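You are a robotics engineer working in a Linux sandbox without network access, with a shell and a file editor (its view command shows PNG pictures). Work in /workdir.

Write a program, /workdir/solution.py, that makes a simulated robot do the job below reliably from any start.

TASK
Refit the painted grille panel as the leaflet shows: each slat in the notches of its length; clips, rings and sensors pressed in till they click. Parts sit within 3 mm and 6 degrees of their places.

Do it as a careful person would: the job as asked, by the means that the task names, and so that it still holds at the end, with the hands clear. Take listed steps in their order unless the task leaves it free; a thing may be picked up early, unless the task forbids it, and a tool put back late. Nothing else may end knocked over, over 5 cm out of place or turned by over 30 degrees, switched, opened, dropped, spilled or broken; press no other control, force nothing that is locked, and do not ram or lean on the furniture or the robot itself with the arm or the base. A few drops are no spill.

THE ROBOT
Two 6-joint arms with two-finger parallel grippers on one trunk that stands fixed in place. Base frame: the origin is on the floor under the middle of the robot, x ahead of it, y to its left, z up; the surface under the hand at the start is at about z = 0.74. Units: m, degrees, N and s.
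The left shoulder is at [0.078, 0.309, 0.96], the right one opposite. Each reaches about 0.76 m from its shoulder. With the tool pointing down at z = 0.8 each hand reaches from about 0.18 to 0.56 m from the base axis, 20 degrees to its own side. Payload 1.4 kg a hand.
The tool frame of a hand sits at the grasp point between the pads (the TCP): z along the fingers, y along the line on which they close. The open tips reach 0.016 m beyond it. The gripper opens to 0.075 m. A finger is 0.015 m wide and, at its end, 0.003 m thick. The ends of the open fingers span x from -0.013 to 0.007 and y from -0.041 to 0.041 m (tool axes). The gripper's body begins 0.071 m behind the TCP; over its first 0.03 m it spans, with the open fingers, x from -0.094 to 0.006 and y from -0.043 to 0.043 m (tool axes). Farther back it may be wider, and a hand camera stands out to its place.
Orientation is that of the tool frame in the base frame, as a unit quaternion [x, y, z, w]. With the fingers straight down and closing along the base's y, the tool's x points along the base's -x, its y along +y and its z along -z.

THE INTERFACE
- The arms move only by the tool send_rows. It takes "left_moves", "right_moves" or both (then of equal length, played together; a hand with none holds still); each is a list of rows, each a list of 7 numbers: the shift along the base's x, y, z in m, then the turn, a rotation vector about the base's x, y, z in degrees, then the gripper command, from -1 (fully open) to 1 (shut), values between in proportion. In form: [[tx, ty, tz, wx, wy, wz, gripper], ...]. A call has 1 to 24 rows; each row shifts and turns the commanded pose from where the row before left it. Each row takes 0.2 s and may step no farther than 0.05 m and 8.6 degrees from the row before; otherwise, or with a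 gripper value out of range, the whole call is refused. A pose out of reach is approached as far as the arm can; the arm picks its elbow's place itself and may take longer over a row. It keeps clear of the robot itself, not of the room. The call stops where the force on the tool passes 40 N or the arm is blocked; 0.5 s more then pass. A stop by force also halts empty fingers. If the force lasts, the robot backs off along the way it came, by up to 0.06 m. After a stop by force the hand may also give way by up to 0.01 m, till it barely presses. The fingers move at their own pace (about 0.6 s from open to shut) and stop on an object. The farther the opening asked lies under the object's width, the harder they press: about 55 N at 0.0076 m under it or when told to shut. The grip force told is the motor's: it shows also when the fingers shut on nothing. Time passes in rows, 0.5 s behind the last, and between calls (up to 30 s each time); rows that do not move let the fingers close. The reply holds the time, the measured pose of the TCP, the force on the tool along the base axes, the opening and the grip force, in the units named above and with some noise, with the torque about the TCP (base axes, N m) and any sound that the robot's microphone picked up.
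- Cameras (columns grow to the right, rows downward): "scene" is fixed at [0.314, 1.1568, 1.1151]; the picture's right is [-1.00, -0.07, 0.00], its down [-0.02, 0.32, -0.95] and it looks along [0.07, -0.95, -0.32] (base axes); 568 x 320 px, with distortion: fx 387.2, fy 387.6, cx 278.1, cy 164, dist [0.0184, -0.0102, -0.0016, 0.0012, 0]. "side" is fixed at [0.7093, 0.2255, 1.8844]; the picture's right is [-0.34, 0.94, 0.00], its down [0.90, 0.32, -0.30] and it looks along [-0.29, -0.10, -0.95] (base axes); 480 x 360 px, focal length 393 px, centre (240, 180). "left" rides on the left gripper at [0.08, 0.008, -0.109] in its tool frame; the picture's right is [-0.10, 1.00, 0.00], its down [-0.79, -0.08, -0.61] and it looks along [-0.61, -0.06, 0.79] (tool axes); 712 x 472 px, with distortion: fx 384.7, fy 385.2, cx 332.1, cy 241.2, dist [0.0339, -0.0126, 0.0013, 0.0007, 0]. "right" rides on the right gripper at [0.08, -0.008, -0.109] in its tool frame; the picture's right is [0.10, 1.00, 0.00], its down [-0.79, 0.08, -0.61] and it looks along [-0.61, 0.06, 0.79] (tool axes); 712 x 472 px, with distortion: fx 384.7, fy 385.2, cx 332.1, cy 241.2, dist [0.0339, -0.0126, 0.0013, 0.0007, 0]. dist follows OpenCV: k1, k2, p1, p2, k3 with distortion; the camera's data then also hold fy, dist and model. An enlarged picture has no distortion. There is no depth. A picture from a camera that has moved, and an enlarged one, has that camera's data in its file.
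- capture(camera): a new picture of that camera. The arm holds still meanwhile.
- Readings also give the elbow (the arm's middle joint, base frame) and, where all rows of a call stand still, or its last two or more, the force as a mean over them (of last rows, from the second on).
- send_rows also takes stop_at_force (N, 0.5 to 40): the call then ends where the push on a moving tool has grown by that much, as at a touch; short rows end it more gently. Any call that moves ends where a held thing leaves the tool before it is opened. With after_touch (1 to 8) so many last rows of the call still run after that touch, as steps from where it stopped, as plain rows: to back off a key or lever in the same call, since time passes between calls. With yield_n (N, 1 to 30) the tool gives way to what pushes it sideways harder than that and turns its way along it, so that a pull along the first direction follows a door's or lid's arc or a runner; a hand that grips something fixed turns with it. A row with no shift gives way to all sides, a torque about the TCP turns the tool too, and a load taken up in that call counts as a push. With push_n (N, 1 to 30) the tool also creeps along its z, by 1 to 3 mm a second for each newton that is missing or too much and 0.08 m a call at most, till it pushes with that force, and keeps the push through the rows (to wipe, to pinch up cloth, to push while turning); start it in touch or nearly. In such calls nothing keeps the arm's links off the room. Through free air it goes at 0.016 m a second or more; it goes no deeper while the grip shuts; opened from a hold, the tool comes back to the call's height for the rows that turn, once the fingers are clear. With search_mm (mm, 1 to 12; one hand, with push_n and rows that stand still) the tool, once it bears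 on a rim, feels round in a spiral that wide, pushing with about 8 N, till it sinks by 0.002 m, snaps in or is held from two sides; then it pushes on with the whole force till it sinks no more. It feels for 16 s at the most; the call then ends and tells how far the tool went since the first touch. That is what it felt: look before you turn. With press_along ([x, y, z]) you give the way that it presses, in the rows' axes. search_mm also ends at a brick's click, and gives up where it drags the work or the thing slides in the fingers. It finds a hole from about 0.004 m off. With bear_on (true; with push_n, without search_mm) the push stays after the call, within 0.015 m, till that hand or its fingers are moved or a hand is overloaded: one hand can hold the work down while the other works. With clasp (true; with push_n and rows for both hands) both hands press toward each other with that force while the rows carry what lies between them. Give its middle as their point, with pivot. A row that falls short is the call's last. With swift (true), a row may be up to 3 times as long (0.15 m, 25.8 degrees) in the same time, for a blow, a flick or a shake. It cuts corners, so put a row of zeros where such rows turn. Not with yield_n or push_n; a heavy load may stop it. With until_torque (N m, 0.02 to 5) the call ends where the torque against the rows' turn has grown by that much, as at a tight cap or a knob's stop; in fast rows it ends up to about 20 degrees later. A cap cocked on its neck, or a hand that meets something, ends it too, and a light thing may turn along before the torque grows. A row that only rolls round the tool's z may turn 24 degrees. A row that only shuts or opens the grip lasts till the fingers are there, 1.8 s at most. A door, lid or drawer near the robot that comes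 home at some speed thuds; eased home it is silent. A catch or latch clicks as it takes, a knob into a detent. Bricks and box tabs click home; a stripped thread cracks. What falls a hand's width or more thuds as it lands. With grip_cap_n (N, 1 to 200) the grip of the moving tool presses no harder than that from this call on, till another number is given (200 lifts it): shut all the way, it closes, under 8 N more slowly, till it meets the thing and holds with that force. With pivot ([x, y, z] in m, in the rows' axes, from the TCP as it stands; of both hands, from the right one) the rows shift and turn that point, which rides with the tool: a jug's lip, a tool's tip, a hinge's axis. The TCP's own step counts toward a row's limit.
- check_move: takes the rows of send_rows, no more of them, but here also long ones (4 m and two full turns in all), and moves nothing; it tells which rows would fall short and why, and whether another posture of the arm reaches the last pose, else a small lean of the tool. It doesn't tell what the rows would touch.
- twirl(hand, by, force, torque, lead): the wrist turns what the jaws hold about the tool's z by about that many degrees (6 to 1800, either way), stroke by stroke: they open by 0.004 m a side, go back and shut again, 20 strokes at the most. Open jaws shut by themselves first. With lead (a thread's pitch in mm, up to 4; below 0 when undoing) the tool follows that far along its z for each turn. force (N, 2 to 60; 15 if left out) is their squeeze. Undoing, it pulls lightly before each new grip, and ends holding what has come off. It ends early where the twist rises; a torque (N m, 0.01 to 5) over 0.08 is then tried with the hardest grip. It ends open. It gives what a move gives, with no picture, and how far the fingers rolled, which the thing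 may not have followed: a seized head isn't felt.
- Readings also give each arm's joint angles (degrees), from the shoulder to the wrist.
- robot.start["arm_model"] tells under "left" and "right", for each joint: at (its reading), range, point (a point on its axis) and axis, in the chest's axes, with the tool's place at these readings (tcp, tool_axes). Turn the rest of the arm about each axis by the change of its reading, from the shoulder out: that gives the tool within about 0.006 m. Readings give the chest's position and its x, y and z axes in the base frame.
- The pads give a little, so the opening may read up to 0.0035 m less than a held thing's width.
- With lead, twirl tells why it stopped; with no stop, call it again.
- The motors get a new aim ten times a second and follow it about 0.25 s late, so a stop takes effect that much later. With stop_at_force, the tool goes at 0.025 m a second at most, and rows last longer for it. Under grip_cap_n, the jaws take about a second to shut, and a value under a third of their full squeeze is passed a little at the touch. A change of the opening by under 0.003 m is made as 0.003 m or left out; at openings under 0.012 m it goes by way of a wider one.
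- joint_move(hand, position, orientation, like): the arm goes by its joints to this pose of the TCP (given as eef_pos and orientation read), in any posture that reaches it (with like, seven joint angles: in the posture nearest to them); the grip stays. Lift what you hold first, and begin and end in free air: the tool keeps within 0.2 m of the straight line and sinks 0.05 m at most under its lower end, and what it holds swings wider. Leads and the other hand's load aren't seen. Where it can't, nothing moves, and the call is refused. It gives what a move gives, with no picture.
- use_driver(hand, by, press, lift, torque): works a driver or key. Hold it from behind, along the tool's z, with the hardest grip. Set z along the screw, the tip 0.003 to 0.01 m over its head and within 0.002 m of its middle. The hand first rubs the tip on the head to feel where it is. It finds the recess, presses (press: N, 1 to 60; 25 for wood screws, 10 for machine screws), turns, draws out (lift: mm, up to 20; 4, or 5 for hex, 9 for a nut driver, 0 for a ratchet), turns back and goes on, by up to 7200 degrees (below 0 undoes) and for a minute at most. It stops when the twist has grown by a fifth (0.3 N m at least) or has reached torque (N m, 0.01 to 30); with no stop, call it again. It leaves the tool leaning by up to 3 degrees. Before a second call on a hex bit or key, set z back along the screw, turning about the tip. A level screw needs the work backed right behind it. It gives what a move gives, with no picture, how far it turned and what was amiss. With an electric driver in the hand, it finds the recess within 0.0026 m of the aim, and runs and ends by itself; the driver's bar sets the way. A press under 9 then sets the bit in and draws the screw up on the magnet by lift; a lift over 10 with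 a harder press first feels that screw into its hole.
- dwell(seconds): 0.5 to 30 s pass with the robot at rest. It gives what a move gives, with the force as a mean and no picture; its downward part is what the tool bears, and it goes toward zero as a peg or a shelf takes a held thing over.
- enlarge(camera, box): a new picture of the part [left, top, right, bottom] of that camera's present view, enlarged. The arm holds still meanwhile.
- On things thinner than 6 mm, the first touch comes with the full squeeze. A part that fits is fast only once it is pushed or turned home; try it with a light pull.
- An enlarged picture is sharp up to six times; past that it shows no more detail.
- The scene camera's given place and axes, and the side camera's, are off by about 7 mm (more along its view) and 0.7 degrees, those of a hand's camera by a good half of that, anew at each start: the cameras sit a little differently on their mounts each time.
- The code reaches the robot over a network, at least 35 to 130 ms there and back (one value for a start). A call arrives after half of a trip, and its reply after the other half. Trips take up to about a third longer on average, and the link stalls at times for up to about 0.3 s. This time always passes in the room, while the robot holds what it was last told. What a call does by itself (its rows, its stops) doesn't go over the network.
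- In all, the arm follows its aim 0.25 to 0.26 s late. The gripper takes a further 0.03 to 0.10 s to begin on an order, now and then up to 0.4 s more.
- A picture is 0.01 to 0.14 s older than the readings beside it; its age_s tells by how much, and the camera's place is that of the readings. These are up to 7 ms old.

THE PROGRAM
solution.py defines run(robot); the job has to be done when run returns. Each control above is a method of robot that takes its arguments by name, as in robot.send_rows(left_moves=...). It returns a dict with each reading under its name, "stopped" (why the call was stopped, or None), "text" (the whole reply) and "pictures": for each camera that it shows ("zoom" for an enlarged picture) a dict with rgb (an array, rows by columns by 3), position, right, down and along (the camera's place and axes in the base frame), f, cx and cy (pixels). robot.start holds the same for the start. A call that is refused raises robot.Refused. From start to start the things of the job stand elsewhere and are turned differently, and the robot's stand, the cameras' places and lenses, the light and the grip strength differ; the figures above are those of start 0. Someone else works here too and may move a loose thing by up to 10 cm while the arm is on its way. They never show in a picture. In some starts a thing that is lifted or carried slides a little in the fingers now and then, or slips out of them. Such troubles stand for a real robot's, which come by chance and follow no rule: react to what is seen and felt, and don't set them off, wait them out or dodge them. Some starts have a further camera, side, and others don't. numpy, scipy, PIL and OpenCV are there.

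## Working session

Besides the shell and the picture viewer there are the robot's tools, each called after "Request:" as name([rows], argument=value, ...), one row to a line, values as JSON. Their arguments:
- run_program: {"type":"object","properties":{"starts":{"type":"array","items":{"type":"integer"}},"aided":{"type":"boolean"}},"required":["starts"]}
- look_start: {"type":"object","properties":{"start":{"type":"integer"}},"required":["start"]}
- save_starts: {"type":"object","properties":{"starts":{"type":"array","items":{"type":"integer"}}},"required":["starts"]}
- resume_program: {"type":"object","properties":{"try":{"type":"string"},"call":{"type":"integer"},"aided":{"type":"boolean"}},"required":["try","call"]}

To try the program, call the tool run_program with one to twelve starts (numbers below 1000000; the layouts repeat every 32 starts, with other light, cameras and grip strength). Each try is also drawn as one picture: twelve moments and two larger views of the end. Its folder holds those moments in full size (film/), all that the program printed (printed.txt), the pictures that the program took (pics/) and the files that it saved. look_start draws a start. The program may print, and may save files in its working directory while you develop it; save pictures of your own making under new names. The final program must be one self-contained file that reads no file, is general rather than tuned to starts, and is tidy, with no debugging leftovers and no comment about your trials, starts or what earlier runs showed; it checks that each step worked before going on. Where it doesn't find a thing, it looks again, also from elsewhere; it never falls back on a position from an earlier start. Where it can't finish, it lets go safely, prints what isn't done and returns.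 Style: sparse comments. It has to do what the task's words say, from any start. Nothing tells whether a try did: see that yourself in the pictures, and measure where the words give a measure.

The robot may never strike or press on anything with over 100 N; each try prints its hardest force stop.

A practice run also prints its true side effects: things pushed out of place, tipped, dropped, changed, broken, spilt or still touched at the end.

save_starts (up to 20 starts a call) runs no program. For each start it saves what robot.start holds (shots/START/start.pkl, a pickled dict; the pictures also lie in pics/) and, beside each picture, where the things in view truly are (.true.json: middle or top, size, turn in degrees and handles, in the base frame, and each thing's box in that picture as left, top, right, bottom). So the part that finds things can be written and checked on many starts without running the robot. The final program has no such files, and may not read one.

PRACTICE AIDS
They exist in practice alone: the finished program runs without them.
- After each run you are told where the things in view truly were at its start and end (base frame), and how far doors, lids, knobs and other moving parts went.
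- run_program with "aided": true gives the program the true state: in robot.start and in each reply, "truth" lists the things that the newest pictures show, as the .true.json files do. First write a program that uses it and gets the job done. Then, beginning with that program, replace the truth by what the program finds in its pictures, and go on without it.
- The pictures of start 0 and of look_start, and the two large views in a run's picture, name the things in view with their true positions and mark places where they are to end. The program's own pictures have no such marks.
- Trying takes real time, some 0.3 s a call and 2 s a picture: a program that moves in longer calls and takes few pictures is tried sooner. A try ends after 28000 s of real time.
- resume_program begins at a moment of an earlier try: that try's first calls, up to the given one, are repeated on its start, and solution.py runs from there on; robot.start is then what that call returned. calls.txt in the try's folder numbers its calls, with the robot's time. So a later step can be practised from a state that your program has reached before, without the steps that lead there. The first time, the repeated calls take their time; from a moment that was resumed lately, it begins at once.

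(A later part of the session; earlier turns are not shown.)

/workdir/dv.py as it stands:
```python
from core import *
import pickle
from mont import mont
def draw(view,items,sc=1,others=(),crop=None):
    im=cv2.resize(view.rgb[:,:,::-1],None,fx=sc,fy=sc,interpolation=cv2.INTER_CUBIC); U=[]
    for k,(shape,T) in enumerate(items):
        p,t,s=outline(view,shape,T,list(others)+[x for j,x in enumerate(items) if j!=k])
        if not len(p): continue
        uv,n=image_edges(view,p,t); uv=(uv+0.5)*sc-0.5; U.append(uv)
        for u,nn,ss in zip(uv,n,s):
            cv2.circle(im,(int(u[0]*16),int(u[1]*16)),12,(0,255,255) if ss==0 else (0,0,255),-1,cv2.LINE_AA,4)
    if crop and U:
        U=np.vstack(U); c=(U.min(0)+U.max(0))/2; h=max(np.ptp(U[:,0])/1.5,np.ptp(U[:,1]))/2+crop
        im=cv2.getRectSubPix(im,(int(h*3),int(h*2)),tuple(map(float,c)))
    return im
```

```bash
cd /workdir && cat src/g_bench.py src/h_grasp.py
```

```text
# ---------------------------------------------------------------- what is known of the bench

class Bench:
    """The arms, and all that their cameras have shown."""

    def __init__(self, robot):
        chest = frame(robot.start["chest axes"], robot.start["chest position"])
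        self.robot = robot
        self.calibration = Calibration({side: Chain(robot.start["arm_model"][side], chest) for side in ("left", "right")})
        self.arms = [Arm(robot, side, self.calibration) for side in ("left", "right")]
        self.parts = []
        self.parked = set()
        self.leaflet = None
        self.blocks = []
        self.fixed = None
        self.table = None
        self.surveyed = False
        self.greys = {arm.side: [] for arm in self.arms}

    def from_base(self, T):
        return inv(self.calibration.panel()) @ T

    def fixtures(self):
        unknown = (box_shape((570, 950), (-250, 600), (740, 900)), self.from_base(np.eye(4)))
        return [(PANEL, np.eye(4)), (STAND, self.from_base(np.eye(4))), unknown if self.leaflet is None else (LEAFLET, self.leaflet)] + self.blocks

    def placed(self, but=None):
        return [(part.shape, part.T) for part in self.parts if part is not but]

    def relief(self, but=None):
        if not self.surveyed:
            return Relief(self.fixtures() + [(box_shape((-750, 650), (-900, 900), (-30, 50)), np.eye(4))])
        if self.fixed is None:
            self.fixed = Relief(self.fixtures())
        return Relief(self.placed(but), self.fixed)

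    def outline_of(self, arm):
        points = hand_points(arm.opening if arm.load is None else arm.width, arm.mount[:3, 3])
        if arm.load is None:
            return points
        load = apply(arm.hold, arm.load.shape.points)
        return np.vstack([points, np.c_[load, np.zeros(len(load))]])

    def travel(self, arm, goal):
        for other in self.arms:
            if other is not arm:
                self.park(other)
        self.parked.discard(arm.side)
        self.follow(arm, goal)

    def follow(self, arm, goal):
        for _ in range(3):
            legs = route(arm, goal, self.outline_of(arm), self.relief(arm.load))
            if legs is None:
                raise Trouble("there is no clear way for the hand")
            stopped = arm.send(arm.steps(legs))
            arm.error = np.zeros(6)
            miss = gap(arm.tool, goal)
            note("travel", arm.side, (goal[:3, 3] / MM).round(), "miss", (miss[:3] / MM).round(1), (miss[3:] / DEG).round(1), stopped)
            if norm(miss[:3]) < 15 * MM and norm(miss[3:]) < 6 * DEG:
                return
            note("SHORT", stopped)
            if stopped not in (None, "out of reach"):
                arm.move(raised(arm.tool, 30 * MM))
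        raise Trouble("the hand didn't get there")

    def park(self, arm):
        if arm.side not in self.parked:
            outward = np.sign(arm.chain.base[1])
            self.follow(arm, self.calibration.tool(arm.side, np.array([55 * outward, -5, 95, 85, 0, 0]) * DEG))
            self.parked.add(arm.side)

    def look(self, arm):
        view = arm.look()
        if arm.load is not None:
            arm.load.T = arm.tool @ arm.hold
        view.located = self.locate(arm, view)
        self.greys[arm.side] += filter(None, [view.table_grey()])
        view.grey = np.median(self.greys[arm.side][-9:] or [view.grey])
        return view

    def locate(self, arm, view):
        """Finds the panel in a view, which tells where the hand truly is and sharpens the calibration."""
        cov = self.calibration.doubt(arm.side, arm.q)
        doubt = np.sqrt(np.trace(cov[:3, :3])) + 0.3 * np.sqrt(np.trace(cov[3:, 3:]))
        start = np.eye(4)
        if doubt > 12 * MM:
            share, start = sight_panel(view, span(12 * DEG if self.calibration.views else np.pi, 3 * DEG))
            note("paint", round(share, 2))
            if share < 0.12:
                return False
            start = refine([view], PANEL, start, 4 * cov, view.eye, self.placed(), ((16, 8), (12, 6)), np.eye(4)).T
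            guesses = np.diag([3 * MM] * 3 + [0.7 * DEG] * 3) ** 2
        else:
            guesses = 2 * cov
        fit = pin_down(view, PANEL, start, 4 * cov, view.eye, self.placed(), 0.8, np.eye(4), guesses)
        note("locate", arm.side, "doubt", round(doubt / MM, 1), "score", round(fit.score, 2), fit.count, "off", (gap(view.T, inv(fit.T) @ view.T) / ([MM] * 3 + [DEG] * 3)).round(2))
        if fit.count < 40 or fit.score < 0.7:
            return False
        view.T = inv(fit.T) @ view.T
        self.calibration.add(arm.side, arm.q, view.T, fit.cov)
        arm.error = gap(self.calibration.tool(arm.side, arm.q), view.T @ inv(arm.mount))
        return True

    def view_of(self, targets, distance, arms=None, unlike=()):
        """A view of some points by the arm that has the best one, from another side than the views in unlike."""
        relief, options = self.relief(), []
        for arm in arms or self.arms:
            poses, cost = viewpoints(arm, np.reshape(targets, (-1, 3)), distance, self.outline_of(arm), relief)
            for view in unlike:
                turned = np.linalg.norm(gap(view.T, poses @ arm.mount)[:, 3:], axis=1)
                cost = cost + 8 * np.maximum(1 - turned / (70 * DEG), 0)
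            options.append((cost.min() + (arm.side in self.parked), arm, poses[cost.argmin()]))
        cost, arm, T = min(options, key=lambda option: option[0])
        if not np.isfinite(cost):
            raise Trouble("no camera can be brought there")
        arm.opening = 0.0
        self.travel(arm, T)
        return self.look(arm)

    def measure_mounts(self):
        for arm in self.arms:
            picture = self.robot.start["pictures"][arm.side]
            for _ in range(3):
                mount, score = fit_fingers([View(picture, arm.nominal_mount)], arm.width)
                note("fingers", arm.side, round(score, 2), (gap(arm.nominal_mount, mount)[:3] / MM).round(1))
                if score > 0.7:
                    self.calibration.mounts[arm.side] = mount
                    break
                arm.move(shift(0.03, 0, 0.01) @ arm.tool)
                picture = arm.picture()
            arm.grip(0)

    def find_panel(self):
        for x, y in ((0.48, 0.15), (0.48, 0.4), (0.48, -0.1), (0.33, 0.15), (0.6, 0.15)):
            view = self.view_of(self.from_base(shift(x, y, 0.76))[:3, 3], 0.38, self.arms[:1] if y > 0 else self.arms[1:])
            if view.located:
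                return view
        raise Trouble("the panel can't be found")

    def sweep(self, sample, known):
        """Tool poses for each arm which, with the known views, show the whole table within reach."""
        x, y = grid(np.arange(0.18, 0.8, 0.03), np.arange(-0.51, 0.79, 0.03)).T
        cells = self.from_base(shift(x, y, 0.75))[np.hypot(x - 0.06, np.abs(y) - 0.3) < 0.76, :3, 3]
        relief = self.relief()
        cells = cells[Relief(self.fixtures()).height(cells) < TABLE + 10 * MM]
        wanted = 1 - sum(sharpness(view, view.T[None], cells)[0] for view in known)
        azimuth, out, z, yaw, tilt = grid(span(66 * DEG, 11 * DEG), (0.26, 0.34, 0.42, 0.48), (-0.03, 0.03, 0.08), span(108 * DEG, 27 * DEG), span(15 * DEG, 15 * DEG)).T
        options, gains = [], []
        for arm in self.arms:
            poses = self.from_base(shift(*arm.chain.base) @ spin(azimuth) @ shift(out, 0, z) @ tool_turn(yaw, tilt))
            poses = poses[strain(arm, poses) < 1]
            poses = poses[relief.depth(poses, self.outline_of(arm), 3) < -20 * MM]
            options += [(arm, T) for T in poses]
            gains += [sharpness(sample, batch @ arm.mount, cells) for batch in batches(poses, 200)]
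        gains, chosen = np.vstack(gains), []
        while len(chosen) < 16:
            worth = np.minimum(gains, np.maximum(wanted, 0)) @ np.maximum(wanted, 0)
            if worth.max() < 2:
                break
            chosen.append(options[worth.argmax()])
            wanted = wanted - gains[worth.argmax()]
        return chosen

    def calibrate(self, arm):
        near = np.sign(self.from_base(shift(*arm.chain.base))[1, 3]) * (0.05 if arm.side == "left" else 0.14)
        views = []
        while sum(view.located for view in views) < 4 and len(views) < 8:
            views.append(self.view_of((0, near, 0), (0.33, 0.3, 0.24, 0.3)[len(views) % 4], [arm], views))
        return views

    def look_ahead(self, arm):
        """Views of the far side of the table, till one shows the leaflet."""
        views = []
        for aside, tilt in ((0, 15), (0.05, 25), (-0.05, 8)):
            self.travel(arm, self.from_base(shift(0.42, self.calibration.values[1] + aside, 0.93) @ tool_turn(0, tilt * DEG)))
            views.append(self.look(arm))
            self.leaflet = find_leaflet(views[-1])
            if self.leaflet is not None:
                break
        return views

    def visit(self, arm, poses):
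        views = []
        while poses:
            apart = np.abs(self.calibration.angles(arm.side, np.array(poses))[0] - arm.q).max(1)
            self.travel(arm, poses.pop(apart.argmin()))
            views.append(self.look(arm))
        return views

    def survey(self):
        self.measure_mounts()
        views = [self.find_panel()] + self.calibrate(self.arms[0]) + self.look_ahead(self.arms[0])
        stations = self.sweep(views[-1], views)
        for arm in self.arms:
            views += self.calibrate(arm) if arm is self.arms[1] else []
            views += self.visit(arm, [T for owner, T in stations if owner is arm])
        for view in views:
            if not view.located:
                view.T = self.calibration.tool(*view.source) @ self.calibration.mount(view.source[0])
        corners = self.from_base(shift(*grid((0.15, 0.8), (-0.53, 0.8), [0]).T))[:, :2, 3]
        evidence = Evidence(views, corners.min(0), corners.max(0), TABLE, self.fixtures())
        self.blocks = evidence.blocks()
        self.take_stock(find_parts(views, evidence, FAMILIES, self.fixtures()))
        sure = [part.middle[:2] for part in self.parts if part.score > 0.7]
        self.table = ConvexHull(np.vstack(sure + [PANEL.hull[:, :2]])).equations
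        self.surveyed = True
        keep("survey", dict(views=[pack(v) for v in views], values=self.calibration.values, mounts=self.calibration.mounts))

    def take_stock(self, found):
        """Adds newly seen parts, and keeps the surest of each family."""
        seated = [part for part in self.parts if part.seat is not None]
        old = [part for part in self.parts if part.seat is None and all(overlap(part, other) < 0.3 for other in found)]
        loose = sorted(found + old, key=lambda part: -part.score)
        self.parts = seated
        for family in FAMILIES:
            wanted = sum(len(kind.seats) for kind in family) - sum(part.kind in family for part in seated)
            self.parts = self.parts + [part for part in loose if part.kind in family and part.score > 0.35][:wanted]
        note("stock", [(part.kind.name[:9], round(float(part.score), 2), *(part.middle[:2] / MM).round().astype(int).tolist()) for part in self.parts if part.seat is None])


# ---------------------------------------------------------------- choosing how to hold a part

TIP_CORNERS = np.array([(6.3, 0, 16), (-7.3, 0, 16)]) * MM
PADS = np.array([-0.5, 0, 12]) * MM
DETOUR = 9.0


@functools.lru_cache(None)
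def grips(kind):
    """Ways to hold a part: the tool's poses in its frame, and what each costs. The steepest only suit a part that lies."""
    tilts = np.r_[np.arange(-54, 61, 3), -90, -72, 72, 90, 108, 120, 129, 135, 141] if kind.round else np.arange(-36, 55, 6)
    tilt, slide = grid(tilts * DEG, kind.slides).T
    G = tool_turn(0.0, tilt)
    across = -0.5 + 5.3 * np.sin(np.clip(1.8 * tilt, -np.pi / 2, np.pi / 2))
    G[:, 0, 3] = -slide - (G[:, 0, 0] * across + G[:, 0, 2] * 16) * MM
    G[:, 2, 3] = kind.floor - apply(G, TIP_CORNERS)[..., 2].min(1)
    steep = np.abs(tilt) > 65 * DEG
    G[steep, :3, 3] = (kind.floor + 4 * MM) * UP - G[steep, :3, :3] @ PADS
    return G, ((np.abs(tilt) - steep * np.pi / 2) / (40 * DEG)) ** 2 + np.abs(slide - kind.slides[0]) / (40 * MM) + 2.5 * (tilt < -25 * DEG)


def stances(kind, T, G, leans=(0,), twists=(0,)):
    """Tool poses that hold a part at T in each way G: from all its like sides, leaning and twisted by these degrees."""
    if kind.round and np.abs(T[..., 2, 2]).min() > 0.9:
        sides, leans, twists = np.arange(36) * 10, (0,), (0,)
    else:
        sides = (0, 180)
        T = T @ spin(np.arctan2(T[..., 2, 1], T[..., 2, 0])) if kind.round else T
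    side, lean, twist = grid(sides, leans, twists).T * DEG
    poses = T[..., None, None, :, :] @ spin(side) @ G[:, None]
    if lean.any() or twist.any():
        pads = shift(*np.moveaxis(apply(poses, PADS), -1, 0))
        level = pads @ spin(np.arctan2(poses[..., 1, 1], poses[..., 0, 1]))
        poses = level @ spin(twist) @ turn(1, lean) @ inv(level) @ poses
    return poses, np.abs(lean) / (5 * DEG) + np.minimum(np.abs(twist), 45 * DEG) / (6 * DEG)


def berth(arm, poses, opening, relief):
    """What it costs to have the hand at these poses; infinite where it can't be."""
    flat, points = poses.reshape(-1, 4, 4), hand_points(opening, arm.mount[:3, 3])
    cost = strain(arm, flat)
    for level, price in ((0, np.inf), (1, 4.0), (2, 1.0), (3, 0.2)):
        open_ = np.isfinite(cost)
        cost[open_] += np.where(relief.depth(flat[open_], points, level) > -0.8 * MM, price, 0)
    open_ = np.isfinite(cost)
    cost[open_] += 0.3 * strain(arm, shift(0, 0, 35 * MM) @ flat[open_])
    return cost.reshape(poses.shape[:-2])


def best_of(cost, *others):
    """The least cost along the last axis, and what goes with it."""
    k = tuple(np.indices(cost.shape[:-1])) + (cost.argmin(-1),)
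    return cost[k], *(other[k] for other in others)


def takings(arm, kind, T, G, relief, loose=True):
    """For a part at T and each way G: the cost, pose and opening at which the arm takes it best."""
    options = []
    awry = np.r_[15, 30, 45, 70, 90] if kind.round else np.r_[15, 30, 45]
    for margin, leans, twists in ((6, span(32, 8), (0,)), (13, span(24, 12), np.r_[awry, -awry])) if loose else ((6, (0,), (0,)),):
        opening = min(kind.width + 2 * margin * MM, OPEN)
        poses, cost = stances(kind, T, G, leans, twists)
        tips = hand_points(opening, np.zeros(3))
        foot = apply(T, kind.shape.hull)[..., 2].min(-1)[..., None, None]
        rise = np.maximum(foot + 2.4 * MM - apply(poses, tips[tips[:, 2] > 15 * MM, :3])[..., 2].min(-1), 0)
        poses[..., 2, 3] += rise
        cost = cost + np.where(rise > 5 * MM, np.inf, rise / (2 * MM)) + berth(arm, poses, opening, relief) + (margin > 6)
        options.append((cost, poses, np.full(cost.shape, opening)))
    return best_of(*(np.concatenate(column, T.ndim - 1) for column in zip(*options)))


def puttings(arm, kind, T, G, relief, dips=(0,)):
    """For each way G that a part is held: the cost and pose at which the arm puts it at T best, dipped by such degrees."""
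    poses, cost = stances(kind, T, G, span(6, 2))
    poses = np.concatenate([poses @ shift(*PADS) @ turn(1, dip * DEG) @ shift(*-PADS) for dip in dips], -3)
    cost = np.concatenate([4 * cost + abs(dip) for dip in dips])
    return best_of(cost + berth(arm, poses, kind.width + 4 * MM, relief), poses)


def pushings(arm, part, relief):
    """The cost and pose at which the arm's fingertips bear best on a part's top, and their opening."""
    opening = 45 * MM if part.kind is RING else 0.0
    tilt = np.arange(-15, 36, 5) * DEG
    G = tool_turn(0.0, tilt)
    G[:, 0, 3] = -(G[:, 0, 0] * (-0.5 + np.clip(tilt / (2 * DEG), -5, 5)) + G[:, 0, 2] * 16) * MM
    G[:, 2, 3] = part.shape.hull[:, 2].max() - apply(G, TIP_CORNERS)[..., 2].min(1)
    poses = stances(part.kind, part.T, G)[0]
    cost = berth(arm, poses, opening, relief) + (tilt[:, None] / (15 * DEG)) ** 2
    return *best_of(cost.ravel(), poses.reshape(-1, 4, 4)), opening


def squared(kind, hold):
    """A part's pose in the tool frame once the pads have centred it and turned it square to them."""
    if kind.round:
        R = turn_onto(hold[:3, 2], hold[:3, 2] * (1, 0, 1))
    else:
        R = turn_onto(hold[:3, 1], hold[:3, 1] * (0, 1, 0))
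    hold = shift(*PADS) @ pose(R) @ shift(*-PADS) @ hold
    return shift(0, -hold[1, 3], 0) @ hold
```

```bash
cd /workdir && cat src/i_hands.py src/j_job.py harness.py exp/job.py build.py
```

```text
# ---------------------------------------------------------------- taking and putting parts

def way_out(tool):
    return unit(UP - tool[:3, 1] * tool[2, 1])


class Hands(Bench):
    def others(self, part):
        return self.fixtures() + self.placed(part)

    def identify(self, part):
        """Tells a slat's length from a view that shows both of its ends."""
        views = []
        for _ in range(3):
            ends = apply(part.T, grid((-0.15, 0.15), (-0.02, 0.02), [0.01]))
            views.append(self.view_of(ends, 0.27, unlike=views))
            seen = sorted((fit_resting(views[-1], kind, part.T, self.others(part), 10 * MM) for kind in SLATS), key=lambda seen: -seen.score)
            note("identify", [(s.kind.name, round(s.score, 2), round(s.sight, 2)) for s in seen])
            keep("ident%d" % _REC.n, (pack(views[-1]), seen[0].kind.name, seen[0].T))
            if seen[0].score < 0.4:
                raise Gone(part, "isn't where it was")
            part.kind, part.T = seen[0].kind, raised(seen[0].T, part.T[2, 3] - seen[0].T[2, 3])
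            if seen[0].sight > 0.97 and seen[0].score > 1.12 * seen[1].score:
                return
        raise Trouble("a slat's length can't be told")

    def spot(self, arm, part):
        """Measures a resting part from close by. Away from the panel, its apparent size mends the hand's height."""
        view = self.look(arm)
        seen = fit_resting(view, part.kind, part.T, self.others(part), 12 * MM, (0.3 if view.located or part.kind in SLATS else 2) * MM)
        rise = seen.middle[2] - part.middle[2]
        note("spot", part.kind.name, round(seen.score, 2), getattr(seen, "dev", ""), "moved", ((seen.middle - part.middle) / MM).round(1), view.located)
        keep("spot%d" % _REC.n, (pack(view), part.kind.name, seen.T))
        if seen.score < 0.35:
            raise Gone(part, "isn't where it was")
        part.T, part.score = raised(seen.T, -rise), max(seen.score, part.score)
        arm.error[2] -= rise

    def approach(self, arm, part, prices):
        """Brings the open hand over a part. prices: what each grip will cost afterwards. Returns the pose to grip at."""
        G, own = grips(part.kind)
        for look in range(4):
            cost, poses, openings = takings(arm, part.kind, part.T, G, self.relief())
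            cost = cost + own + prices + bool(look) * np.linalg.norm(gap(arm.tool, poses)[:, 3:], axis=1) / (5 * DEG)
            if not np.isfinite(cost.min()):
                break
            goal, arm.opening = poses[cost.argmin()], openings[cost.argmin()]
            top = max(apply(part.T, part.shape.hull)[:, 2].max() + 14 * MM, TALLEST + 3 * MM)
            hover = shift(*way_out(goal) * (top - apply(goal, TIP_CORNERS)[:, 2].min())) @ goal
            miss = gap(arm.tool, hover)
            note("take", arm.side, part.kind.name, "cost", round(cost.min(), 1), "tilt", attitude(goal), "miss", (miss / UNITS).round(1))
            if look and norm(miss[:3]) < 14 * MM and norm(miss[3:]) < 12 * DEG:
                arm.settle(hover, 1.2 * MM, tries=2)
                return goal
            self.travel(arm, hover)
            self.spot(arm, part)
        raise Trouble(f"a {part.kind.name} can't be reached")

    def take(self, arm, part, prices):
        goal = self.approach(arm, part, prices)
        hover, opening = arm.tool, arm.opening
        if arm.move(goal, pace=10 * MM) or gap(goal, arm.tool)[2] > 6 * MM:
            arm.move(hover)
            raise Gone(part, "is in the fingers' way")
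        arm.settle(goal, 1.0 * MM, tries=2)
        note("at part", (gap(arm.tool, goal) / UNITS).round(1))
        arm.grip(0)
        note("gripped", round(arm.width / MM, 1))
        if not -4.5 * MM < arm.width - part.kind.width < 2 * MM:
            arm.grip(opening)
            arm.move(hover)
            raise Gone(part, "wasn't gripped")
        hold = squared(part.kind, inv(arm.tool) @ part.T)
        arm.load, arm.hold, arm.origin = part, hold @ spin(np.pi * (hold[0, 0] > 0)), arm.tool
        arm.move(raised(arm.tool, 25 * MM), pace=10 * MM)
        self.check_hold(arm, first=True)

    def check_hold(self, arm, first=False):
        """Measures how the part lies in the hand, and where the hand is."""
        view, part = self.look(arm), arm.load
        tool = view.T @ inv(arm.mount)
        axes = np.kron(np.eye(2), tool[:3, :3])
        pads, start = apply(tool, PADS), tool @ arm.hold
        if part.kind.round:
            sigma = (1.5 * MM, 0.5 * MM, 1.2 * MM, 0.7 * DEG, 2 * DEG, 0.7 * DEG)
        else:
            sigma = (1.0 * MM, 0.4 * MM, 0.3 * MM, 0.4 * DEG, 0.2 * DEG, 0.5 * DEG)
        near = axes * sigma * (1 if first else 0.5)
        fit = refine([view], part.shape, start, near @ near.T, pads, self.others(part))
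        wide = axes * (4 * MM, 0.6 * MM, 3 * MM, 1 * DEG, (8 if part.kind.round else 4) * DEG, 1 * DEG)
        slid = pin_down(view, part.shape, start, wide @ wide.T, pads, self.others(part), 0.9)
        note("hold", [(round(f.score, 2), f.count, (gap(shift(*PADS), inv(tool) @ f.T @ inv(arm.hold) @ shift(*PADS)) / UNITS).round(1)) for f in (fit, slid)], "width", round(arm.width / MM, 1))
        keep("hold%d" % _REC.n, (pack(view), part.kind.name, fit.T, slid.T, start))
        if fit.score < 0.6 and slid.score > fit.score + 0.2:
            note("SLID")
            fit = slid
        part.T, arm.hold = fit.T, inv(tool) @ fit.T
        tell(self, part)  # dev

    def present(self, arm, place, posed):
        """Brings the held part to posed(its pose at place), and returns that pose at place."""
        part, target = arm.load, None
        relief = self.relief(part)
        for look in range(4):
            if target is None or np.isinf(berth(arm, raised(target, 3.5 * MM)[None] @ inv(arm.hold), part.kind.width + 4 * MM, relief)[0]):
                cost, poses = puttings(arm, part.kind, raised(place, 2.5 * MM), inv(arm.hold)[None], relief, span(9, 3) if part.kind.round else (0,))
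                note("put", round(cost[0], 1), attitude(poses[0]))
                if np.isinf(cost[0]):
                    raise Trouble(f"a {part.kind.name} can't be put in place with this hold")
                target = raised(poses[0] @ arm.hold, -2.5 * MM)
                target = shift(*place[:3, 3] - target[:3, 3]) @ target
            goal = posed(target) @ inv(arm.hold)
            miss = gap(arm.tool, goal)
            note("present", "miss", (miss / UNITS).round(1))
            if look and norm(miss[:3]) < 6 * MM and norm(miss[3:]) < 3 * DEG:
                break
            if look and norm(miss[:3]) < 20 * MM and norm(miss[3:]) < 15 * DEG:
                arm.move(goal)
            else:
                self.travel(arm, goal)
            self.check_hold(arm)
        return target

    def lay_in(self, arm, seat):
        """A long part goes in with the end under the camera first, and is then swung till the other end drops."""
        kind = arm.load.kind
        end = shift(-kind.shape.hull[:, 0].max() + (6 if kind in SLATS else 12.25) * MM)
        short = 3 if kind in SLATS else 0
        entry = kind.entry / MM

        def posed(target, height=entry + 6, pitch=2.5, along=short, aside=0.0, swing=0.0):
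            return target @ end @ shift(along * MM, aside * MM, height * MM) @ spin(swing * DEG) @ turn(1, -pitch * DEG) @ inv(end)

        def play(stances):
            arm.trace([posed(target, *stance) @ inv(arm.hold) for stance in stances])
            now = inv(target @ end) @ arm.load.T @ end
            note("  laid", (gap(np.eye(4), now) / UNITS).round(1), "pads", round(gap(target @ inv(arm.hold), arm.tool)[2] / MM, 1), arm.force)
            tell(self, arm.load)  # dev

        target = self.present(arm, seat, posed)
        arm.move(posed(target, entry + 4) @ inv(arm.hold))
        arm.settle(posed(target, entry + 2) @ inv(arm.hold), 0.7 * MM, tries=3)
        turns = np.arange(16) * np.pi / 3
        ring = np.linspace(0.6, 2.4, 16) * [np.sin(turns) * (kind is TRIM), np.cos(turns)]
        first = [(entry + 2,), (entry - 1,), (entry - 3,)] + [(entry - 4 - k / 6, 2.5, short + a, b) for k, (a, b) in enumerate(ring.T)] + [(entry - 7,)]
        play(first)
        back = -2.5 if kind in SLATS else 0
        swings = np.linspace(0.4, 1.4, 16) * np.cos(turns) * (1 if kind in SLATS else 1.6)
        second = [first[-1], (entry - 7, 2.5, back), (-1, 1.2, back), (-2, 0, back)] + [(-3, -0.7, back, 0, swing) for swing in swings] + [(-3, -0.3, 0), (-4, 0, 0)]
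        play(second)
        height = gap(target @ inv(arm.hold), arm.tool)[2]
        arm.trace([posed(target, *second[-1]) @ inv(arm.hold), raised(arm.tool, -1 * MM)])
        return target, height

    def press_in(self, arm, seat):
        kind = arm.load.kind
        target = self.present(arm, seat, lambda target: raised(target, kind.entry + 7 * MM))
        goal = target @ inv(arm.hold)
        arm.move(raised(goal, kind.entry + 4 * MM))
        arm.settle(raised(goal, kind.entry + 2 * MM), 0.7 * MM, tries=3)
        note("  over", (gap(goal, arm.tool) / UNITS).round(1))
        arm.clicked = False
        arm.press(8, search_mm=4)
        note("  pressed", (gap(goal, arm.tool) / UNITS).round(1), arm.clicked)
        tell(self, arm.load)  # dev
        return target, gap(goal, arm.tool)[2]

    def push_home(self, part):
        """Presses on a part that stands in its seat. Returns whether it clicked."""
        relief = self.relief(part)
        options = [(*pushings(arm, part, relief), arm) for arm in self.arms]
        cost, goal, opening, arm = min(options, key=lambda option: option[0] + (option[3].side in self.parked))
        note("push", arm.side, round(cost, 1), attitude(goal))
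        arm.opening = opening
        self.travel(arm, raised(goal, 20 * MM))
        self.sits(part, self.look(arm))
        arm.move(raised(goal, 8 * MM))
        arm.settle(raised(goal, 6 * MM), 0.8 * MM, tries=2)
        arm.clicked = False
        arm.press(27)
        note("  pushed", (gap(goal, arm.tool) / UNITS).round(1), arm.clicked)
        tell(self, part)  # dev
        arm.move(raised(goal, 20 * MM), pace=10 * MM)
        self.sits(part, self.look(arm))
        return arm.clicked

    def put_back(self, arm):
        """Lays the held part down where it was taken."""
        part = arm.load
        self.travel(arm, raised(arm.origin, 30 * MM))
        sunk = TABLE - apply(arm.origin @ arm.hold, part.shape.hull)[:, 2].min()
        arm.move(raised(arm.origin, max(sunk, 0) + 4 * MM), pace=8 * MM)
        arm.move(raised(arm.origin, max(sunk, 0)), pace=2 * MM)
        self.let_go(arm)

    def let_go(self, arm):
        part, arm.load = arm.load, None
        arm.grip(part.kind.width + 6 * MM)
        top = apply(part.T, part.shape.hull)[:, 2].max() + 14 * MM
        arm.move(shift(*way_out(arm.tool) * (top - apply(arm.tool, TIP_CORNERS)[:, 2].min())) @ arm.tool, pace=10 * MM)

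    def lay_down(self, arm, place):
        part = arm.load
        target = self.present(arm, place, lambda target: raised(target, 20 * MM))
        target = raised(target, TABLE - apply(target, part.shape.hull)[:, 2].min())
        arm.move(raised(target, 3 * MM) @ inv(arm.hold), pace=8 * MM)
        arm.move(raised(target, -1 * MM) @ inv(arm.hold), pace=2 * MM)
        note("  laid down", (gap(target, part.T) / UNITS).round(1), arm.force)
        self.let_go(arm)
        part.T = shift(*(target[:2, 3] - place[:2, 3])) @ place

    def sits(self, part, view):
        fit = refine([view], part.shape, part.T, (0.5 * MM, 0.5 * MM, 3 * MM, 2 * DEG, 2 * DEG, 0.3 * DEG), None, self.others(part), ((7, 3), (5, 2), (3, 1), (3, 0.6)))
        like, sight = likeness(view, part.shape, fit.T, self.others(part))
        off = np.linalg.norm(apply(fit.T, part.shape.hull) - apply(part.T, part.shape.hull), axis=1).max()
        note("SITS", part.kind.name, round(fit.score, 2), fit.count, round(like, 2), round(sight, 2), "off", round(off / MM, 1), (gap(part.T, fit.T) / UNITS).round(1), view.located)
        keep("seat%d" % _REC.n, (pack(view), part.kind.name, fit.T))
        tell(self, part)  # dev
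        return fit.score * like > 0.4 and off < 3 * MM


# ---------------------------------------------------------------- the job

class Job(Hands):
    def loose(self, family):
        return [part for part in self.parts if part.kind in family and part.seat is None]

    def open_seats(self, kind):
        taken = [part.seat for part in self.parts if part.kind is kind]
        return [k for k in range(len(kind.seats)) if k not in taken]

    def choose(self, parts):
        """The part to fit next: its cost, the part, the number of its seat, the arm and the price of each grip."""
        kind, relief = parts[0].kind, self.relief()
        G, own = grips(kind)
        seats = self.open_seats(kind)
        puts = np.array([[puttings(arm, kind, kind.seats[k], G, relief)[0] for k in seats] for arm in self.arms])
        takes = np.array([[takings(arm, kind, part.T, G, relief)[0] + own for part in parts] for arm in self.arms])
        costs = (takes[:, :, None] + puts[:, None]).min(3)
        pairs = list(zip(*linear_sum_assignment(np.minimum(costs.min(0), DETOUR + 1))))
        i, j = min(pairs, key=lambda pair: costs[:, pair[0], pair[1]].min() - 5 * parts[pair[0]].score)
        k = costs[:, i, j].argmin()
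        note("costs", costs.min(0).round(1).tolist(), i, j, k)
        return costs[k, i, j], parts[i], seats[j], self.arms[k], puts[k, j]

    def free_places(self, part, rest):
        """Poses on the table, among the parts' first places, with room for the part and the fingers."""
        kind, relief = part.kind, self.relief(part)
        points = grid(span(0.4, 0.02), span(0.6, 0.02))
        points = points[(points @ self.table[:, :2].T + self.table[:, 2]).max(1) < 0]
        room = cv2.distanceTransform((relief.maps[0] == 0).astype(np.uint8), cv2.DIST_L2, 3)
        room = room[tuple(((points - relief.LOW) / MM).astype(int).T)] * MM
        points = thinned(points[room > min(0.07, 0.8 * room.max())], 14)
        yaws = [0.0] if len(yaws_of(kind, rest)) == 1 else np.arange(0, 360 if kind.round else 180, 30) * DEG
        places = np.array([shift(x, y, TABLE) @ spin(yaw) @ kind.rests[rest] for x, y in points for yaw in yaws])
        outline = np.c_[kind.shape.points, np.zeros(len(kind.shape.points))]
        return places[relief.depth(places, outline, 3) < 2 * MM]

    def staging(self, part, seat, holds):
        """Where to lay a part down so that it can go on to its seat. holds: for each arm, its grips and their costs."""
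        kind, relief = part.kind, self.relief(part)
        G, own = grips(kind)
        places = self.free_places(part, 0)
        onward = np.min([(takings(arm, kind, places, G, relief, loose=False)[0] + own + puttings(arm, kind, kind.seats[seat], G, relief)[0]).min(1)
                         for arm in self.arms], 0)
        best = np.argsort(onward)[:40]
        options = []
        for arm, (ways, costs) in holds.items():
            prices = np.full((len(best), len(ways)), np.inf)
            able = np.isfinite(costs)
            if able.any():
                prices[:, able] = puttings(arm, kind, places[best], ways[able], relief)[0]
            totals = (prices + costs).min(1) + 1.5 * onward[best]
            k = totals.argmin()
            options.append((totals[k], arm, places[best[k]], prices[k]))
            note("staging", arm.side, len(places), round(totals[k], 1), round(onward[best[k]], 1), (places[best[k]][:2, 3] / MM).round())
        return min(options, key=lambda option: option[0])

    def fit_one(self, family):
        parts = self.loose(family)
        if family is SLATS:
            parts = [max(parts, key=lambda part: part.score)]
            self.identify(parts[0])
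            if not self.open_seats(parts[0].kind):
                raise Trouble("two slats seem alike")
        cost, part, seat, arm, prices = self.choose(parts)
        kind = part.kind
        if cost > DETOUR:
            G, own = grips(kind)
            holds = {arm: (G, takings(arm, kind, part.T, G, self.relief())[0] + own) for arm in self.arms}
            detour, other, place, tolls = self.staging(part, seat, holds)
            if detour < cost:
                self.take(other, part, tolls)
                return self.lay_down(other, place)
        self.take(arm, part, prices)
        try:
            for _ in range(3):
                target, height = self.press_in(arm, kind.seats[seat]) if kind.round else self.lay_in(arm, kind.seats[seat])
                note("HEIGHT", kind.name, round(height / MM, 1))
                if height < (6 if kind.clicks else 4) * MM:
                    break
                arm.move(raised(arm.tool, kind.entry + 8 * MM), pace=8 * MM)
            else:
                raise Trouble(f"a {kind.name} won't go in")
        except Gone:
            raise
        except Trouble as trouble:
            note("put back:", trouble)
            self.put_back(arm)
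            raise Gone(part, "was put back")
        part.T, part.seat = kind.seats[seat], seat
        self.let_go(arm)
        if kind.clicks:
            return self.push_home(part)
        view = self.look(arm) if kind.round else self.view_of(apply(part.T, part.shape.hull * 1.1), 0.25, [arm])
        self.sits(part, view)

    def search(self, families, around):
        targets = np.r_[around[:2], TABLE] + grid((-0.1, 0.1), (-0.1, 0.1), [0])
        views = []
        for _ in range(2):
            views.append(self.view_of(targets, 0.33, unlike=views))
        evidence = Evidence(views, around[:2] - 0.18, around[:2] + 0.18, TABLE, self.fixtures())
        self.take_stock(find_parts(views, evidence, families, self.fixtures()))
        keep("search%d" % _REC.n, [pack(v) for v in views])

    def fit_family(self, family):
        wanted = sum(len(kind.seats) for kind in family)
        for _ in range(3 * wanted + 4):
            if sum(part.kind in family and part.seat is not None for part in self.parts) == wanted:
                return
            if not self.loose(family):
                raise Trouble("a part is missing")
            try:
                self.fit_one(family)
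            except Gone as gone:
                note("GONE", gone, (gone.part.middle / MM).round())
                tell(self, gone.part)  # dev
                self.parts.remove(gone.part)
                self.search([family], gone.part.middle)
            save_state(self)  # dev


# ---------------------------------------------------------------- dev harness
import pickle as _pickle, time as _time, traceback as _tb, os as _os
_LOG = None
_REC = None


def note(*a):
    if _LOG is not None:
        with np.printoptions(suppress=True, linewidth=200):
            print("[%d %.0fs]" % (_REC.n, _REC.t), *a, file=_LOG, flush=True)


def keep(name, thing):
    if _LOG is not None:
        _pickle.dump(thing, open(name + ".pkl", "wb"))


class Recorder:
    def __init__(self, robot, n=0):
        self.robot, self.start, self.Refused, self.n, self.t = robot, robot.start, robot.Refused, n, 0
        self.file = open("calls.pkl", "wb")
        self.truth = {}
        self.last = robot.start
        _pickle.dump(("start", {}, robot.start), self.file)

    def __getattr__(self, name):
        def call(**k):
            r = getattr(self.robot, name)(**k)
            self.n += 1
            self.t = r.get("time", self.t)
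            self.last = r
            s = dict(r)
            s["pictures"] = {c: {a: b for a, b in p.items() if a != "rgb"} for c, p in r.get("pictures", {}).items()}
            _pickle.dump((name, k, s), self.file)
            self.file.flush()
            return r
        return call


def begin(robot, n=0):
    global _LOG, _REC
    _LOG = open("log.txt", "w")
    _REC = Recorder(robot, n)
    return _REC


UNITS = np.array([MM] * 3 + [DEG] * 3)


def attitude(T):
    return round(np.degrees(np.arcsin(np.clip(-T[2, 0], -1, 1)))), round(np.degrees(np.arcsin(T[2, 1]))), round(heading(-T[:3, 0]) / DEG)


def pack(view):
    return dict(rgb=view.rgb, f=view.f[0], fy=view.f[1], cx=view.centre[0] + .5, cy=view.centre[1] + .5, dist=view.dist, T=view.T, rider=view.riders[0][1],
                width=2 * np.abs(view.riders[0][0].corners[0][:, 1]).min(), grey=view.grey)


def unpack(p):
    return View(p, p["T"], [(hand_shape(p.get("width", 0.0)), p["rider"])], p.get("grey", 150.0))


def save_state(b, name=None):
    state = dict(cal={k: getattr(b.calibration, k) for k in ("mounts", "views", "values", "spread")},
                 parts=[(p.kind.name, p.T, p.score, p.seat) for p in b.parts], parked=b.parked, leaflet=b.leaflet, greys=b.greys,
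                 blocks=[shape.corners[0] / MM for shape, _ in b.blocks], start=b.first, n=_REC.n, extra={k: getattr(b, k) for k in ("table",) if hasattr(b, k)},
                 arms=[dict(opening=a.opening, error=a.error, hold=a.hold, load=None if a.load is None else b.parts.index(a.load)) for a in b.arms])
    keep(name or "state%d" % _REC.n, state)


def load_state(cls, robot, path):
    state = _pickle.load(open(path, "rb"))
    now = robot.start
    robot = begin(robot, state["n"])
    robot.start = state["start"]
    b = cls(robot)
    b.first = state["start"]
    for k, v in state["cal"].items():
        setattr(b.calibration, k, v)
    kinds = {k.name: k for k in KINDS}
    for name, T, score, seat in state["parts"]:
        b.parts.append(Part(kinds[name], T, score))
        b.parts[-1].seat = seat
    for corners in state["blocks"]:
        s = Shape()
        s.solid(corners)
        b.blocks.append((s.done(), np.eye(4)))
    b.parked, b.leaflet, b.greys, b.surveyed = state["parked"], state["leaflet"], state["greys"], True
    b.__dict__.update(state["extra"])
    for a, d in zip(b.arms, state["arms"]):
        a.opening, a.error, a.hold, a.load = d["opening"], d["error"], d["hold"], None if d["load"] is None else b.parts[d["load"]]
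        if a.side + "_eef_pos" in now:
            a.take(now)
    if "left_eef_pos" not in now:
        b.arms[0].take(robot.dwell(seconds=0.5))
        b.arms[1].take(robot.last)
    return b


def tell(b, part):
    truth = _REC.last.get("truth")
    if truth:
        things = truth["things"] if isinstance(truth, dict) else truth
        here = apply(b.calibration.panel(), part.middle)
        same = [t for t in things if t["name"] == part.kind.name]
        if same:
            t = min(same, key=lambda t: norm(np.array(t["centre"]) - here))
            axis = (b.calibration.panel() @ part.T)[:3]
            note("    truth-est", ((np.array(t["centre"]) - here) / MM).round(1), "z", t["centre"][2], "tilt", t["tilt"], "est", round(angle_between(axis[:, 2], UP) / DEG, 1),
                 "yaw", "" if part.kind.round else round(wrap(t["yaw"] - heading(axis[:, 0]) / DEG + 90 * (part.kind is TRIM), 180), 1))
def run(robot):
    robot=begin(robot)
    b=Job(robot); b.first=robot.start
    try:
        b.survey(); save_state(b)
        for family in FAMILIES:
            b.fit_family(family)
        for arm in b.arms: b.park(arm)
    except Exception:
        note(_tb.format_exc()); print('EXC')
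    note('cpu',_time.process_time())
"""build.py [exp.py | final]: core.py for offline use; solution.py = core + harness + experiment, or the final program."""
import glob,sys,re
src=''.join(open(f).read() for f in sorted(glob.glob('/workdir/src/[a-z]_*.py')))
dev=src+open('/workdir/harness.py').read()
open('/workdir/core.py','w').write(dev)
if 'final' in sys.argv:
    out=''.join(l for l in src.splitlines(True) if not re.match(r'\s*(note|keep)\(',l) and not l.rstrip().endswith('# dev'))
    compile(out,'solution.py','exec')
    open('/workdir/solution.py','w').write(out)
elif len(sys.argv)>1:
    open('/workdir/solution.py','w').write(dev+'\n\n'+open(sys.argv[1]).read())
```

```bash
cd /workdir; cat ed.py lg.sh sh.py; ls runs runs/* | head -80; ls exp shots
```

```text
def sub(f,a,b,n=1):
    f='/workdir/'+f
    s=open(f).read(); assert a in s,(f,a); open(f,'w').write(s.replace(a,b) if n==0 else s.replace(a,b,n))
def func(f,name,new):
    """Replace a function or method by name."""
    import re
    f='/workdir/'+f
    s=open(f).read(); m=re.search(r'^( *)def '+name+r'\(',s,re.M); assert m,(f,name)
    ind=len(m[1]); e=re.search(r'\n+(?= {0,%d}[^ \n])'%ind,s[m.end():])
    end=m.end()+e.start() if e else len(s.rstrip('\n'))
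    open(f,'w').write(s[:m.start()]+new.strip('\n')+s[end:])
#!/bin/bash
# lg.sh run from to [pattern to drop]
awk -v a=$2 -v b=$3 '{ if (match($0,/^\[[0-9]+/)) n=substr($0,2,RLENGTH-1)+0; if (n>=a && n<=b) print }' runs/$1/log.txt | grep -v -E "${4:-travel|locate|paint}" | sed -E 's/np.float64//g; s/array//g; s/ +/ /g; s/\[ /[/g; s/ \]/]/g; s/\. /.0 /g' | cut -c1-${W:-200}
# sh.py run out cols sc names... : overlays of kept fits
from dv import *
import sys
K={k.name:k for k in KINDS}
run,out,cols,w=sys.argv[1],sys.argv[2],int(sys.argv[3]),int(sys.argv[4]); ims=[]
for n in sys.argv[5:]:
    n,*opt=n.split(':'); opt=''.join(opt)
    p,name,T=pickle.load(open(f'runs/{run}/{n}.pkl','rb'))[:3]; v=unpack(p)
    items=[(K[name].shape,T)]+([(PANEL,np.eye(4))] if 'p' in opt else [])
    if 'n' in opt: im=v.rgb[:,:,::-1].copy()
    else: im=draw(v,items,3 if 'c' in opt else 2,others=[] if 'p' in opt else [(PANEL,np.eye(4))],crop=60 if 'c' in opt else None)
    if 'g' in opt: im=(255*(im/255.)**0.6).astype(np.uint8)
    im=np.ascontiguousarray(im); cv2.putText(im,n,(4,int(im.shape[1]/30)),0,im.shape[1]/900,(0,255,0),2); ims.append(im)
mont(ims,out,cols,w)
runs:
002_start0
004_start0
005_start0
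006_start0
006_start1
006_start7
007_start0
008_start0
009_start1
010_start0
010_start1
010_start2
010_start3
010_start4
010_start5
010_start6
010_start7
011_start0
011_start1
012_start0
012_start1
013_start0
013_start1
013_start2
013_start3

runs/002_start0:
calls.txt
film
film.png
pics
printed.txt
solution.py

runs/004_start0:
calls.txt
film
film.png
pics
printed.txt
solution.py

runs/005_start0:
calls.txt
film
film.png
pics
printed.txt
solution.py

runs/006_start0:
calls.txt
film
film.png
log.pkl
pics
printed.txt
solution.py

runs/006_start1:
calls.txt
film
film.png
log.pkl
pics
printed.txt
solution.py

runs/006_start7:
calls.txt
film
film.png
log.pkl
pics
printed.txt
solution.py

runs/007_start0:
calls.txt
exp:
first.py
job.py
survey.py

shots:
0
1
10
11
12
13
14
15
2
3
32
33
34
35
36
37
38
39
4
5
6
7
8
9
```

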